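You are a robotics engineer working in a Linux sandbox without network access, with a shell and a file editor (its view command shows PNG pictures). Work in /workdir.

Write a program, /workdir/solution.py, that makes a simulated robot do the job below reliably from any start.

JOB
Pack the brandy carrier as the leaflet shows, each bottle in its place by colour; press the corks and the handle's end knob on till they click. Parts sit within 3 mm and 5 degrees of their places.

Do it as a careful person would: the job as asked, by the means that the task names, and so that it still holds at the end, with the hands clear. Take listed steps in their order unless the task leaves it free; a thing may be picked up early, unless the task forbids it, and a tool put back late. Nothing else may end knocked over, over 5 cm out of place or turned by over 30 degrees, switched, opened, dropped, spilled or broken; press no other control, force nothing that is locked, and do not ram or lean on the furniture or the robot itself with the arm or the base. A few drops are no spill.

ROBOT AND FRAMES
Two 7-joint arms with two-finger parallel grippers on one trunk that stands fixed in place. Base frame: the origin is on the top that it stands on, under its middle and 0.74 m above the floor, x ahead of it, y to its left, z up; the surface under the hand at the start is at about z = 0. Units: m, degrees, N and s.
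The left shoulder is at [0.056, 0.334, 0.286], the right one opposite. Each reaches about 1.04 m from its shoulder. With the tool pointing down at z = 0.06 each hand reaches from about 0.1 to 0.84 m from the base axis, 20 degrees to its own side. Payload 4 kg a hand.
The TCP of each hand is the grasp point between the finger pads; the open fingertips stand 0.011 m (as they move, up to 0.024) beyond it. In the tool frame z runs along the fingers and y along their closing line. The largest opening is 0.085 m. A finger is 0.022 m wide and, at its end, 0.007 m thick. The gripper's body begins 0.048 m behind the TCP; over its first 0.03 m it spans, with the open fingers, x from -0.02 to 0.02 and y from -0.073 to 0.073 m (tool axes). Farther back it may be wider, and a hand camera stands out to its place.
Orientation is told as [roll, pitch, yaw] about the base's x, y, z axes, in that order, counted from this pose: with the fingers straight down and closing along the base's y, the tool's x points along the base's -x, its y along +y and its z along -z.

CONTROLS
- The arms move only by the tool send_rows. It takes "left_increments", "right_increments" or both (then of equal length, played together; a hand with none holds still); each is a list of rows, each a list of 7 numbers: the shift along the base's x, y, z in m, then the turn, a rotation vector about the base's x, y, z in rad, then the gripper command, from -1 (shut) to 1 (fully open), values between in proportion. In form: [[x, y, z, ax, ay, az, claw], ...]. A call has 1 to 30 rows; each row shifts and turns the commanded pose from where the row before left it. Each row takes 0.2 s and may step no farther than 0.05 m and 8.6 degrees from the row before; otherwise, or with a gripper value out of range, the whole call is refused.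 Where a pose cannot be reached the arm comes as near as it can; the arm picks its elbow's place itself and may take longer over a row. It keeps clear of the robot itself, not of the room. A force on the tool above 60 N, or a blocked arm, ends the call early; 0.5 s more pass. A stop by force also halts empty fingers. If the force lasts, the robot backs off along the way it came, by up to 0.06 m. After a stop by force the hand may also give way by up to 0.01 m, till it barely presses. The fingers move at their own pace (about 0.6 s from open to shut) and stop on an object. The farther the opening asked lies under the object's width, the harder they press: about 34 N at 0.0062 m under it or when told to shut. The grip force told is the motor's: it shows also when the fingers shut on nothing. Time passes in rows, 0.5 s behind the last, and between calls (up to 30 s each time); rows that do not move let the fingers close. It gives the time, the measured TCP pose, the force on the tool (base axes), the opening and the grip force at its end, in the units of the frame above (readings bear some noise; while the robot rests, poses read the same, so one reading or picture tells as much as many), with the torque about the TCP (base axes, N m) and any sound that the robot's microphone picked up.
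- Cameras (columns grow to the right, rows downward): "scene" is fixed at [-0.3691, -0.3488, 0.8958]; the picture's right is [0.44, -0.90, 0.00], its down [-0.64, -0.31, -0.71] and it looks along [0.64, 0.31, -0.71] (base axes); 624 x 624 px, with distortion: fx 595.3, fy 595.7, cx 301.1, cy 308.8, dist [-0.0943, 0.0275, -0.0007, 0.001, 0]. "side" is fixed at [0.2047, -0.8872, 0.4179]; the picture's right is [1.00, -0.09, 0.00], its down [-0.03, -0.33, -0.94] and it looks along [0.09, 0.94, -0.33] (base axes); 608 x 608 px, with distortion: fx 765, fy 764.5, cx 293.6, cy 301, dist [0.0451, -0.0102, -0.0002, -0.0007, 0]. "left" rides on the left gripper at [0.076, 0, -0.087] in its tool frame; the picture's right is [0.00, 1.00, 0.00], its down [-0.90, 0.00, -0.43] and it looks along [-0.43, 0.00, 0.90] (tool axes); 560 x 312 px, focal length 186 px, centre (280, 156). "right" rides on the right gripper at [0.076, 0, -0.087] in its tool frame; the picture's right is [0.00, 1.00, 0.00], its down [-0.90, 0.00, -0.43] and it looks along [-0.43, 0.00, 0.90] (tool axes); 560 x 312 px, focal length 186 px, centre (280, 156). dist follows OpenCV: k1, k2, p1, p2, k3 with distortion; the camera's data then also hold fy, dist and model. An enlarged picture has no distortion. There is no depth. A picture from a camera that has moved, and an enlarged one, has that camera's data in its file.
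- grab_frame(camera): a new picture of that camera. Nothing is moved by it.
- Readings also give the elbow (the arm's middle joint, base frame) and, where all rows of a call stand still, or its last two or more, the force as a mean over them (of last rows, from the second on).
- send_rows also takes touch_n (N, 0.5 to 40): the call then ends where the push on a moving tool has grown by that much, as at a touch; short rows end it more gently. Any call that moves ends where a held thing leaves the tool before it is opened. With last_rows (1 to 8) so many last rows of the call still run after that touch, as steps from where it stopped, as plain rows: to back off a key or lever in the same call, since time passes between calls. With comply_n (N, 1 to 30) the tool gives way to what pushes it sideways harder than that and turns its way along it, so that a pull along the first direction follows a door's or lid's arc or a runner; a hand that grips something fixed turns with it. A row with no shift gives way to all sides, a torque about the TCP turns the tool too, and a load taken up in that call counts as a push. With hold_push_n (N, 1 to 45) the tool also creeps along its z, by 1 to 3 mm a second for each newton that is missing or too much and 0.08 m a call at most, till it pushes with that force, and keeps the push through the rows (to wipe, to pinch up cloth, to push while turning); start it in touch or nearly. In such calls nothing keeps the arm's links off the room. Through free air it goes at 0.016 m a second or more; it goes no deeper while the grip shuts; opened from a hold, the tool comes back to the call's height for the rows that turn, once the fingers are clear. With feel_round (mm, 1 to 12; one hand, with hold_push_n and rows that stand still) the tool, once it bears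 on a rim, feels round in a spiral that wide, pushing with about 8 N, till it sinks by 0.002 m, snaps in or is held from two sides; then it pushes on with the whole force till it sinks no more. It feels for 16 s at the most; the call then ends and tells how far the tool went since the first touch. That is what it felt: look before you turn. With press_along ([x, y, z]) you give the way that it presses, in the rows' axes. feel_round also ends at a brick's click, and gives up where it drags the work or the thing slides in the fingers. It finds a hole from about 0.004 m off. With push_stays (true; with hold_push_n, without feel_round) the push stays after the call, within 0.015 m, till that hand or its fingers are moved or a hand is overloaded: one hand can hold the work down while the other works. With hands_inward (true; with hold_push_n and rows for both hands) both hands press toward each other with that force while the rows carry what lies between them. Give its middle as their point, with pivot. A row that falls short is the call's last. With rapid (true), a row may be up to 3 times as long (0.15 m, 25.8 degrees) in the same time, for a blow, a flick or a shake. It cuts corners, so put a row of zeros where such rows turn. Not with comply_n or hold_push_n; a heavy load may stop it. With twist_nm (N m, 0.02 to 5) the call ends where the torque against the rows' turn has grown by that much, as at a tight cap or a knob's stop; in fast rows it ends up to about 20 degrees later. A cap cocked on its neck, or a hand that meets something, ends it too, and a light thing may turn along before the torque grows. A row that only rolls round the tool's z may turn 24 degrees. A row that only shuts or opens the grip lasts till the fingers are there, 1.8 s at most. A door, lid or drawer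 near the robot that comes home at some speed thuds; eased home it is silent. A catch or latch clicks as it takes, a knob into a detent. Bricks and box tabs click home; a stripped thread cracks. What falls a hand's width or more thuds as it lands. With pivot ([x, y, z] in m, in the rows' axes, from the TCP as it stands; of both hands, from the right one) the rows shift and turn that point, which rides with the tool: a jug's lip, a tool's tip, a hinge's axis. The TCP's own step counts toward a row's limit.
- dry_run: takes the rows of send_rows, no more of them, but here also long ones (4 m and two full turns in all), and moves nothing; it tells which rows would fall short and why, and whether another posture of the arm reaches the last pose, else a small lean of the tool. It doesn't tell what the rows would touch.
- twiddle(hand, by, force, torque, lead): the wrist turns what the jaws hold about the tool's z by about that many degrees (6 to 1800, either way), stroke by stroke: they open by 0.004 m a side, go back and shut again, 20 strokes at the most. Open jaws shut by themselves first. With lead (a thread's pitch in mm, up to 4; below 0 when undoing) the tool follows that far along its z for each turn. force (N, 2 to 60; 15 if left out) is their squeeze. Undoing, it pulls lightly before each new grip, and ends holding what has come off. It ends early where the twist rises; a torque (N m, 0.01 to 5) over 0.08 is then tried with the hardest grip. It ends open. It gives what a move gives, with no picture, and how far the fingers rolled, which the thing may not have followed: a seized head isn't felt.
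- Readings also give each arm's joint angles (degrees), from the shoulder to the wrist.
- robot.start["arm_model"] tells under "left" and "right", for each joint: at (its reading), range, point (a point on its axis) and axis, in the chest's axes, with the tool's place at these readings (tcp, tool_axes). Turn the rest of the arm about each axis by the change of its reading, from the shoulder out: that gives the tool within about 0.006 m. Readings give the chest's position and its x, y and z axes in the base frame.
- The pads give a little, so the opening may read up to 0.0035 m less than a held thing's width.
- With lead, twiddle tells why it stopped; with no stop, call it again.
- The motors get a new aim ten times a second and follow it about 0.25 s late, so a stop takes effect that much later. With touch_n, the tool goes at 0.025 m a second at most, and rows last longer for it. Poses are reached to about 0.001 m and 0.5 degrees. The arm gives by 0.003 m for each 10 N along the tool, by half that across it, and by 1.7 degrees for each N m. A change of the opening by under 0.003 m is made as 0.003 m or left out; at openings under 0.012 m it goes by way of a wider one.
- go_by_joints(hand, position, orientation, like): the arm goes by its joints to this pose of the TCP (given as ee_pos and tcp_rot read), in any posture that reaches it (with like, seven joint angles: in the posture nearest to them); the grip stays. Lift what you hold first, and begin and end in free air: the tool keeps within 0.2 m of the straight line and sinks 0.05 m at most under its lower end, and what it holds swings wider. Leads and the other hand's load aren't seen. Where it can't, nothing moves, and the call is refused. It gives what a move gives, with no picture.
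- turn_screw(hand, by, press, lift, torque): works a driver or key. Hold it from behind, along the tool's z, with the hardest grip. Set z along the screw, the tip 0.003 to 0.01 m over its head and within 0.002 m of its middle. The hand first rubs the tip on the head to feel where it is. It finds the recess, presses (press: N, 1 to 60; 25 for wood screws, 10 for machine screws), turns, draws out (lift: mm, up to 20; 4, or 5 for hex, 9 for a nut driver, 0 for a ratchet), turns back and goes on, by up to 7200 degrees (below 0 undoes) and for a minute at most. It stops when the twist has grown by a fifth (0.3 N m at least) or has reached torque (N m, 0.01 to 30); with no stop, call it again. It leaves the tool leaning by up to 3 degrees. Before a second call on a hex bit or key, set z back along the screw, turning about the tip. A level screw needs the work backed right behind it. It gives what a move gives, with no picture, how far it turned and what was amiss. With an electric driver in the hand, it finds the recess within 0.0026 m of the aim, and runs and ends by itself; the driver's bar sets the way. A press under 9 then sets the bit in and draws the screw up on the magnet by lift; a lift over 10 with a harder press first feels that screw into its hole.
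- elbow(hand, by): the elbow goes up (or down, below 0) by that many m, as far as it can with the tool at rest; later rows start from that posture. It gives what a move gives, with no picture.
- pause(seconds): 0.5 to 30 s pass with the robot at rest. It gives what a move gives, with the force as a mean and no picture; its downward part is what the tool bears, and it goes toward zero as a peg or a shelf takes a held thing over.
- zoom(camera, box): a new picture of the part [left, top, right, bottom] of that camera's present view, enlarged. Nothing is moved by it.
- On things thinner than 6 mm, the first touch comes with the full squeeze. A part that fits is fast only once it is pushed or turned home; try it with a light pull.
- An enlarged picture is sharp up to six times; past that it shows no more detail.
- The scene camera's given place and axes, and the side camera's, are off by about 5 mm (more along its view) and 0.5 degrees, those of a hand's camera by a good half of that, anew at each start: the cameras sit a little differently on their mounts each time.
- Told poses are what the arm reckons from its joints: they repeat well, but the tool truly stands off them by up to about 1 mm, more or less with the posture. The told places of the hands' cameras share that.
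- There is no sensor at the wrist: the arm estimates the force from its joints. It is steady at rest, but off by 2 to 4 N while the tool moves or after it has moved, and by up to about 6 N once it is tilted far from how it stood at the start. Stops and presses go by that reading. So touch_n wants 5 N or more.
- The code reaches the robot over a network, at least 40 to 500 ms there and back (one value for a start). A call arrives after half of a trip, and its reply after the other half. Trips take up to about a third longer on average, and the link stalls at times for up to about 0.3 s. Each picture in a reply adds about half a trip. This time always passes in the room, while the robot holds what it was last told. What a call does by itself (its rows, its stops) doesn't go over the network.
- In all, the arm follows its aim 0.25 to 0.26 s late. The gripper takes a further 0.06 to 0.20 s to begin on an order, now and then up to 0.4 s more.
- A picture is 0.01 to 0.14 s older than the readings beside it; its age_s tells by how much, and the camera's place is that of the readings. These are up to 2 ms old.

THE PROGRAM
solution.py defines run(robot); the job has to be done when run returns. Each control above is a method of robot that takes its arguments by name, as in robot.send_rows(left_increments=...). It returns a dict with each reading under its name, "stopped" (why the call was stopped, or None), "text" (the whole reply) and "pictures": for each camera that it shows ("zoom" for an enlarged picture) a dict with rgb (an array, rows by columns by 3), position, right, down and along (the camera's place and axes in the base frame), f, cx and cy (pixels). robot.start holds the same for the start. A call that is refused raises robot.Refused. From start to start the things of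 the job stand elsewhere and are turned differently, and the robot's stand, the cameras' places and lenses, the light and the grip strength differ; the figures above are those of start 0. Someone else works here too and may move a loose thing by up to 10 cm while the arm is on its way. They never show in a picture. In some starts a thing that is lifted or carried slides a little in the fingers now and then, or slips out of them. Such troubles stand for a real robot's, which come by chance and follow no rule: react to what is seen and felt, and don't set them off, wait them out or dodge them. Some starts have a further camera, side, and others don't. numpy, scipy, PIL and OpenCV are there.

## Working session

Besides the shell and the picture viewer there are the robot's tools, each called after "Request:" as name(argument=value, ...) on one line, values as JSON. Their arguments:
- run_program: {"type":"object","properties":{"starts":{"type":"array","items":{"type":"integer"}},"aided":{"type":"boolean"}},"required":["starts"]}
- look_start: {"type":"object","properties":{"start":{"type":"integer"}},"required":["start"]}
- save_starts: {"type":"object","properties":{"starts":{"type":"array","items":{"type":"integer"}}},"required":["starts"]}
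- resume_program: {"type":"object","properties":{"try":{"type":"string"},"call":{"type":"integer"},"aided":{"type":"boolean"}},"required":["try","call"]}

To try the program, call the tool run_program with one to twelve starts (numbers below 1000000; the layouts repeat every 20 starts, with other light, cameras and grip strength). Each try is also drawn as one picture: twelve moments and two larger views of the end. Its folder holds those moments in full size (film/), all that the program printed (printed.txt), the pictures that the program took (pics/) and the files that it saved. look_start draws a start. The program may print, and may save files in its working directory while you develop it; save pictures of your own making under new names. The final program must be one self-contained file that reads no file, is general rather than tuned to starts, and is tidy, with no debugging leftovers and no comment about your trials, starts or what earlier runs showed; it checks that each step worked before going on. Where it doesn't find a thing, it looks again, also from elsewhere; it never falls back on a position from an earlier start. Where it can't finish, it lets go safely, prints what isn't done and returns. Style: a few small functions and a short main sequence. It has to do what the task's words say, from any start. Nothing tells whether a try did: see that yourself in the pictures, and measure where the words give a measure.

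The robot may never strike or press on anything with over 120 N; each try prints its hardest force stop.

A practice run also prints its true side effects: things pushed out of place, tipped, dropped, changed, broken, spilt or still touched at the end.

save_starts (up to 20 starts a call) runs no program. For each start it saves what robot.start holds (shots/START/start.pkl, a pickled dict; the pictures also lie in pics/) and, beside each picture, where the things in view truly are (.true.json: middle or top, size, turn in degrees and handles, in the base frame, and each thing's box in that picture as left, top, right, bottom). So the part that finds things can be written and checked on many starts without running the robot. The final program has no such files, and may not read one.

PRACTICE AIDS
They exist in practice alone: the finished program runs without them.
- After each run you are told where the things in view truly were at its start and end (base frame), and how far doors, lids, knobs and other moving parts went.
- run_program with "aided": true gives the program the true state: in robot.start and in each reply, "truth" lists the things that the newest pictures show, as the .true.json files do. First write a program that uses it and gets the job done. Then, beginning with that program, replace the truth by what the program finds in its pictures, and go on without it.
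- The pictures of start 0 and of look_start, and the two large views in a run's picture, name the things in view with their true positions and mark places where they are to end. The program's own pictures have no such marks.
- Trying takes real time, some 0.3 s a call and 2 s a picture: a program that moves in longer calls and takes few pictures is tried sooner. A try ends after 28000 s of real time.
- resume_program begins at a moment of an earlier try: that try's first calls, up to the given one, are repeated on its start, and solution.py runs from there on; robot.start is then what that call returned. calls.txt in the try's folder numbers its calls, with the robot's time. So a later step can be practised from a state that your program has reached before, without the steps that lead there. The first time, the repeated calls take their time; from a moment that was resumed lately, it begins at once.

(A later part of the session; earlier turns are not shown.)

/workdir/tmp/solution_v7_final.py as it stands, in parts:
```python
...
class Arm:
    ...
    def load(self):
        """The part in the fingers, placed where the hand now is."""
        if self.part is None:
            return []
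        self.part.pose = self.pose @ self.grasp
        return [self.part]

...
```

View /workdir/tmp/m.jpg

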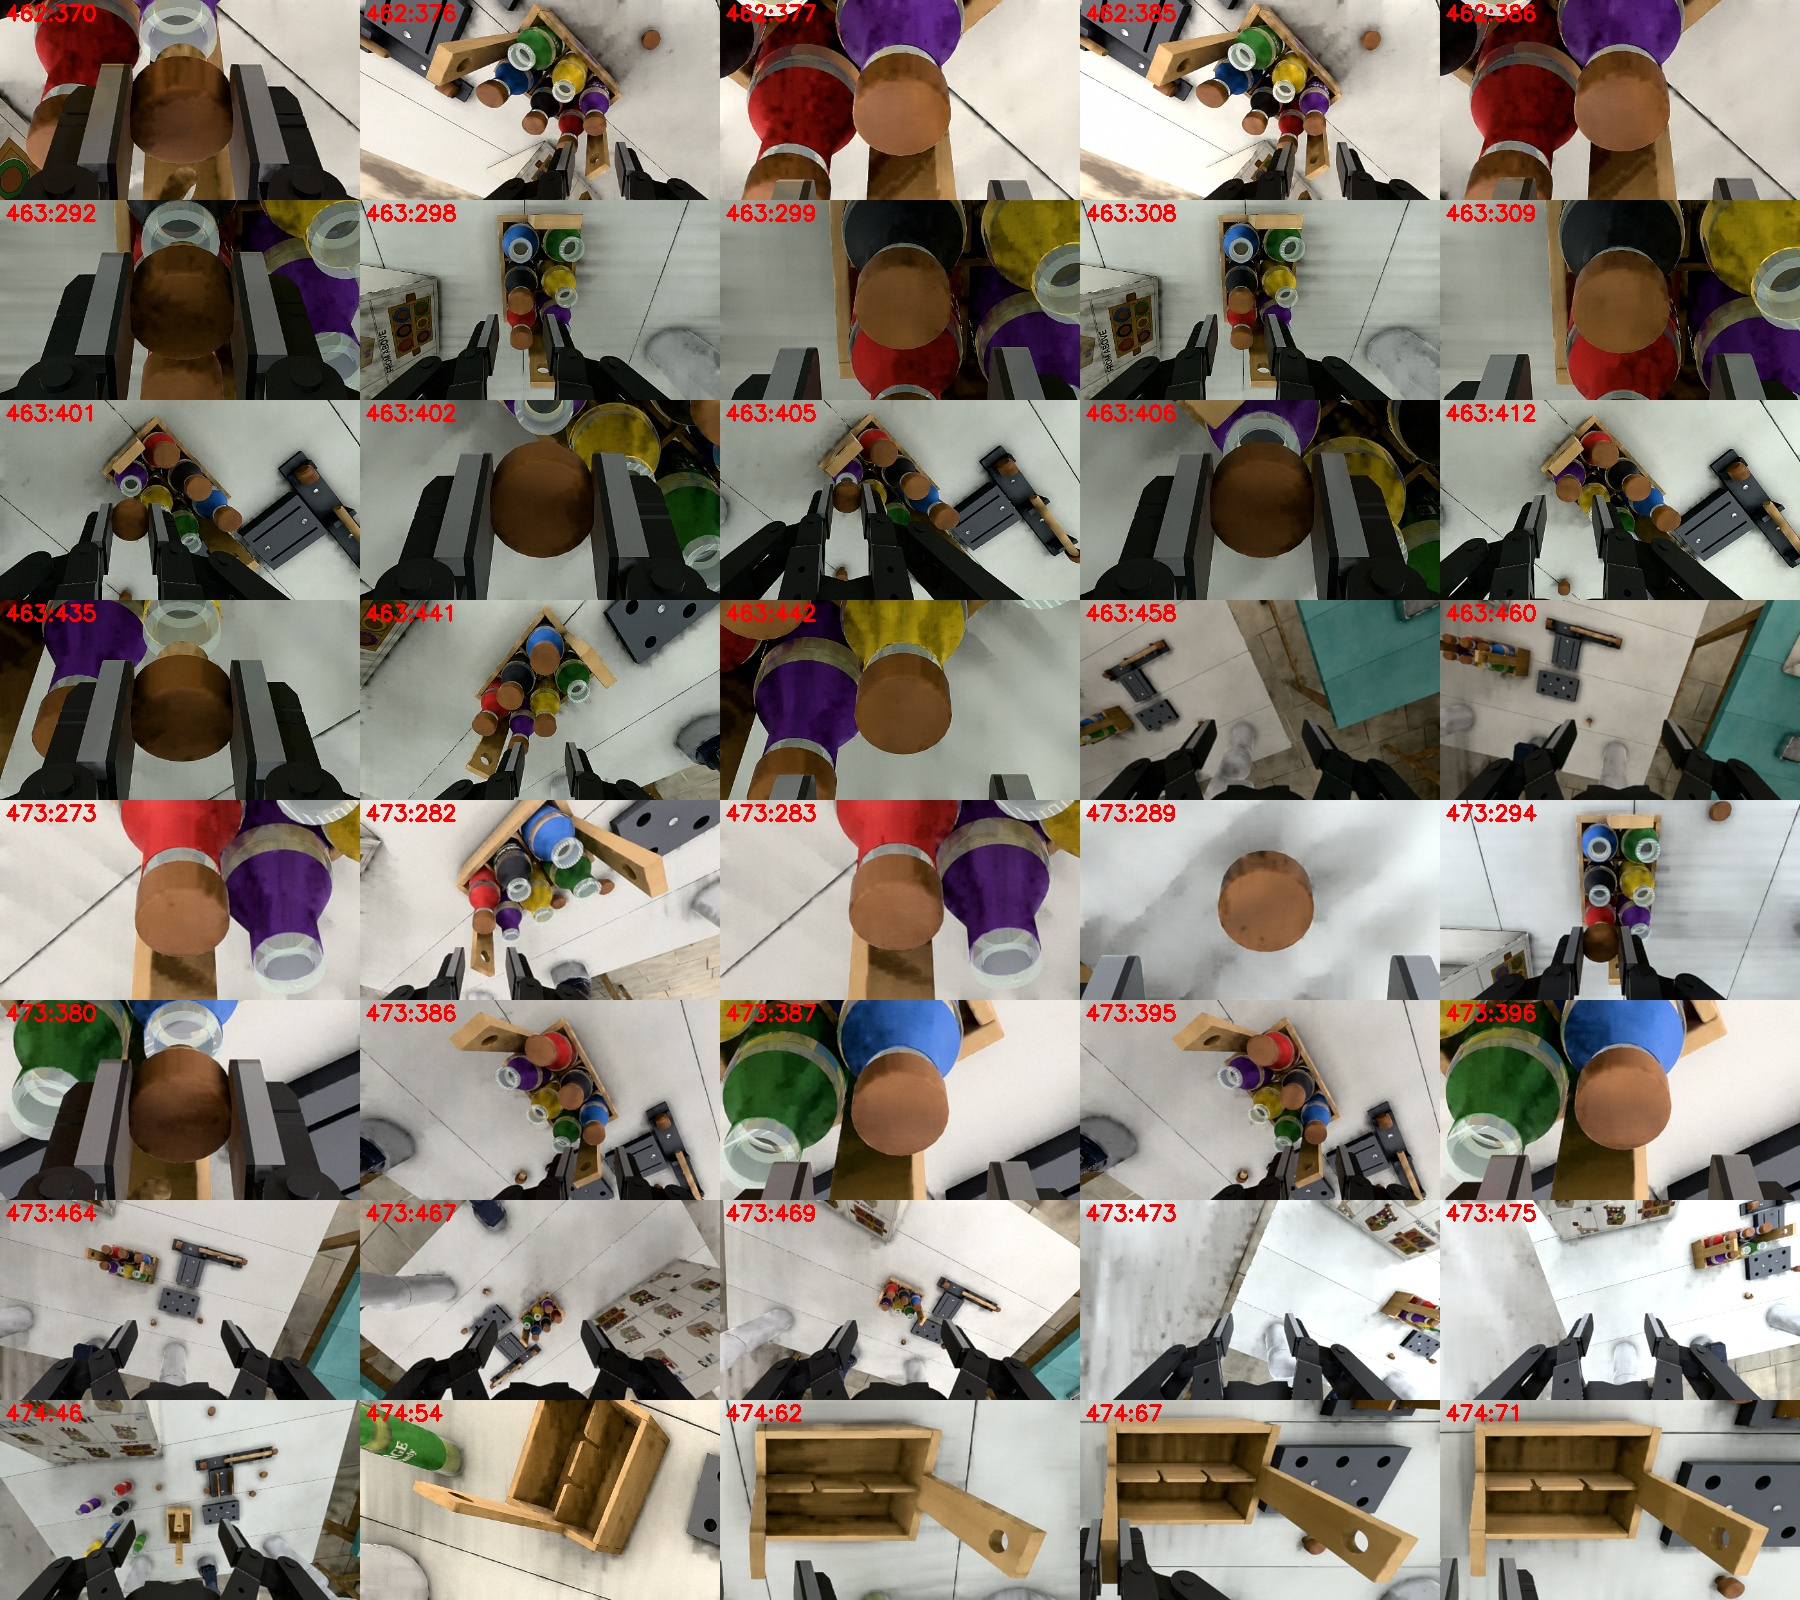

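View /workdir/runs/025_start474/film.png

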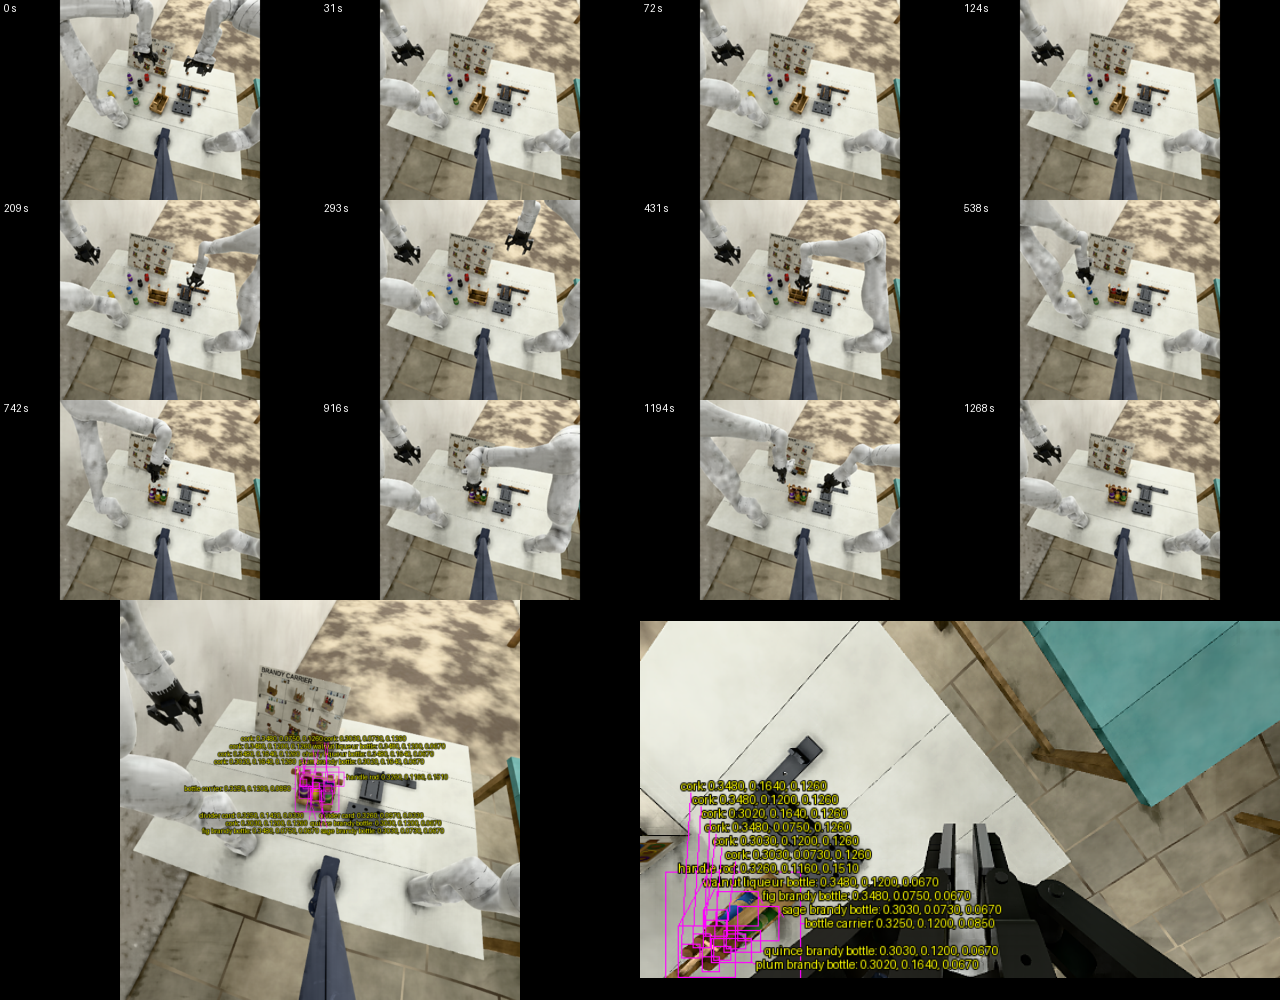

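```bash
cd /workdir; cat runs/025_start474/pics/062_zoom.json | head -c 600; echo; sed -n 55,90p runs/025_start474/calls.txt | tr '\n' ';'; echo; ls runs/025_start474/pics | grep png | sed -n 14,40p | tr '\n' ' '; wc -l runs/025_start474/calls.txt; ls runs/025_start474/pics | tail -2
```

```text
{"position": [0.3256, 0.008, 0.2981], "right": [-0.9832, 0.1823, -0.002], "down": [0.1637, 0.8873, 0.4312], "along": [0.0804, 0.4237, -0.9022], "f": 453.4, "cx": 70.6, "cy": 202.3, "age_s": 0.038}
55 200.0 s send_rows;56 201.4 s send_rows;57 208.2 s send_rows;58 209.4 s send_rows;59 209.6 s zoom;60 213.3 s send_rows;61 214.7 s send_rows;62 216.1 s send_rows;63 217.1 s send_rows;64 218.5 s send_rows;65 219.5 s send_rows;66 222.0 s go_by_joints;67 223.0 s send_rows;68 224.2 s send_rows;69 226.3 s send_rows;70 230.0 s go_by_joints;71 231.8 s send_rows;72 238.7 s send_rows;73 240.7 s send_rows;74 241.7 s send_rows;75 242.0 s zoom;76 243.5 s send_rows;77 243.8 s zoom;78 245.3 s send_rows;79 245.6 s zoom;80 275.9 s send_rows;81 276.1 s grab_frame;82 281.5 s send_rows;83 281.8 s grab_frame;84 287.1 s send_rows;85 287.4 s grab_frame;86 292.8 s send_rows;87 293.1 s grab_frame;88 299.6 s send_rows;89 302.4 s send_rows;90 302.7 s grab_frame;
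039_left.png 043_left.png 046_left.png 054_zoom.png 062_zoom.png 067_zoom.png 071_zoom.png 079_zoom.png 097_zoom.png 099_zoom.png 101_zoom.png 104_right.png 106_right.png 108_right.png 111_right.png 114_left.png 116_left.png 119_left.png 121_left.png 127_zoom.png 132_zoom.png 133_zoom.png 136_zoom.png 137_zoom.png 144_zoom.png 145_zoom.png 148_zoom.png 523 runs/025_start474/calls.txt
564_zoom.json
564_zoom.png
```

```bash
cd /workdir; cat > tmp/tr2.py <<'E'
import glob, cv2, numpy as np
rows=[]
for s,call in ((462,379),(463,305),(463,405),(463,448),(473,283),(473,391),(473,470),(474,66)):
    pics=[f for n,f in sorted((int(f.split('/')[-1].split('_')[0]),f) for f in glob.glob(f'runs/025_start{s}/pics/*.png')) if n>0]
    calls=[l.split() for l in open(f'runs/025_start{s}/calls.txt')]
    pc=[(int(c[0]),c[1]) for c in calls if c[-1] in('zoom','grab_frame')]
    assert len(pc)==len(pics),(len(pc),len(pics))
    k=sum(c<call for c,_ in pc)
    ims=[]
    for i in (k-3,k-2,k-1,k,k+1):
        im=cv2.resize(cv2.imread(pics[i]),(360,200)); cv2.putText(im,f'{s}:{pc[i][1]}s',(5,20),0,.7,(0,0,255),2); ims.append(im)
    rows.append(np.hstack(ims))
cv2.imwrite('tmp/m.jpg',np.vstack(rows))
E
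python3 tmp/tr2.py
```

```text
(no output)
```

View /workdir/tmp/m.jpg

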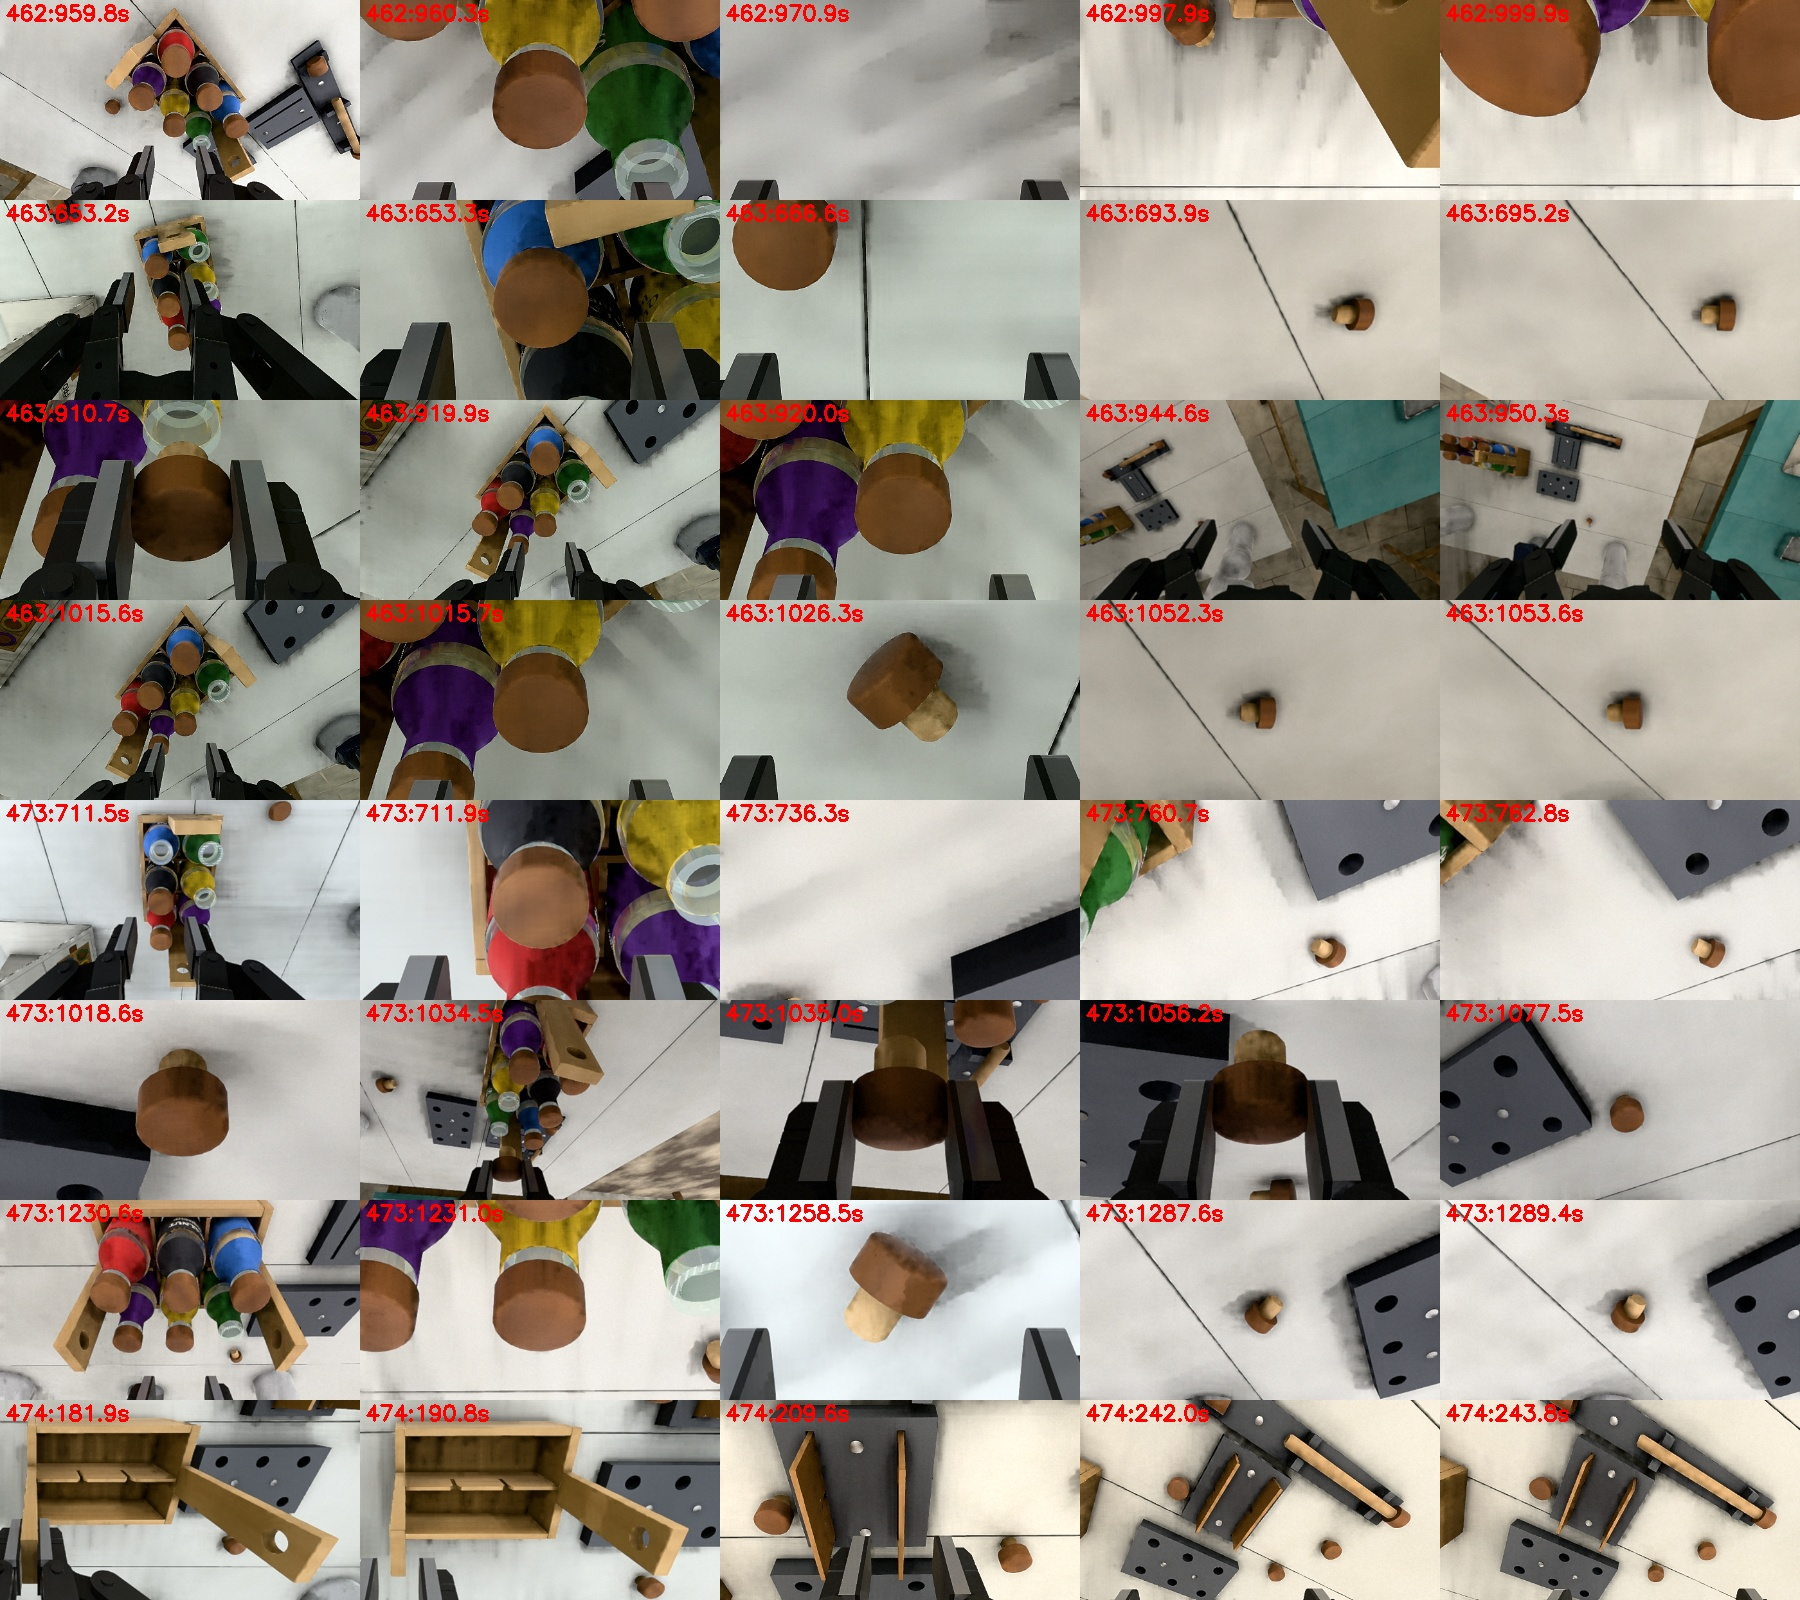

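```bash
cd /workdir; cat > tmp/tr3.py <<'E'
import glob, cv2, json, sys, numpy as np
s=int(sys.argv[1]); corks=json.loads(sys.argv[2])
pics=[f for n,f in sorted((int(f.split('/')[-1].split('_')[0]),f) for f in glob.glob(f'runs/025_start{s}/pics/*.png')) if n>0]
calls=[l.split() for l in open(f'runs/025_start{s}/calls.txt')]
pc=[float(c[1]) for c in calls if c[-1] in('zoom','grab_frame')]
rows=[]
for c in corks:
    P=np.array([*c,0.013]); ims=[]
    for f,t in zip(pics,pc):
        j=json.load(open(f[:-3]+'json')); d=P-np.array(j['position']); z=d@j['along']
        if z<0.05: continue
        u=j['cx']+j['f']*(d@j['right'])/z; v=j['cy']+j['f']*(d@j['down'])/z
        if 8<u<552 and 8<v<304:
            r=int(max(j['f']*0.05/z,8)); im=cv2.copyMakeBorder(cv2.imread(f),r,r,r,r,0)[int(v):int(v)+2*r,int(u):int(u)+2*r]
            im=cv2.resize(im,(100,100),interpolation=cv2.INTER_CUBIC); cv2.putText(im,f'{t:.0f}',(2,12),0,.45,(0,0,255),1); ims.append((t,im))
    keep=[]; last=-99
    for t,im in ims:
        if t-last>12 and t<float(sys.argv[3]): keep.append(im); last=t
    idx=np.unique(np.linspace(0,len(keep)-1,18).round().astype(int)); keep=[keep[i] for i in idx]
    keep+= [keep[0]*0]*(18-len(keep)); rows.append(np.hstack(keep))
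cv2.imwrite(f'tmp/c{s}.jpg',np.vstack(rows))
E
python3 tmp/tr3.py 473 '[[0.276,-0.107],[0.619,-0.256],[0.377,-0.225],[0.249,-0.175],[0.431,-0.4],[0.239,-0.389]]' 1300; python3 tmp/tr3.py 463 '[[0.302,-0.216],[0.346,-0.143],[0.493,0.094],[0.408,-0.211],[0.143,0.04],[0.12,-0.151]]' 1060; python3 -c "
import cv2,numpy as np
cv2.imwrite('tmp/m.jpg',np.vstack([cv2.imread('tmp/c473.jpg'),np.zeros((15,1800,3),np.uint8),cv2.imread('tmp/c463.jpg')]))"
```

```text
(no output)
```

View /workdir/tmp/m.jpg

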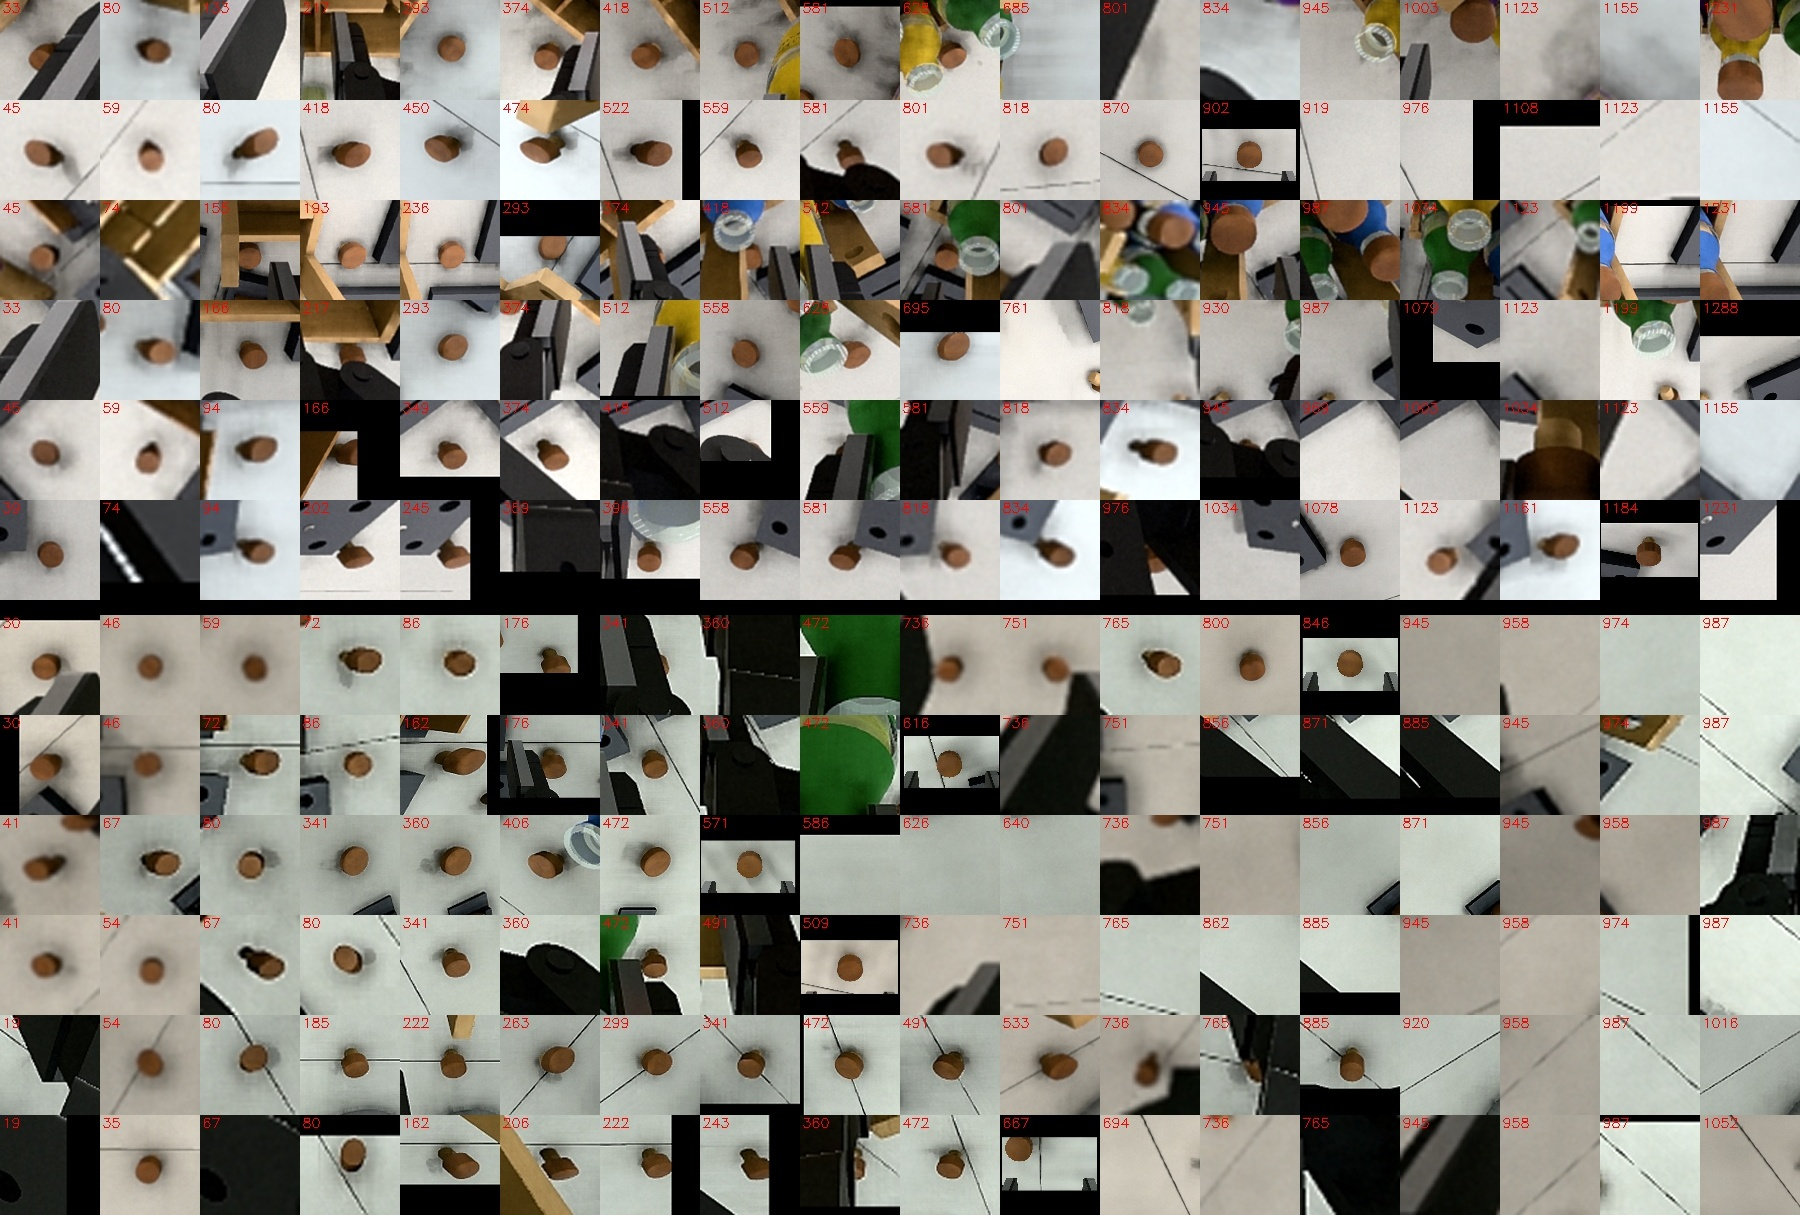

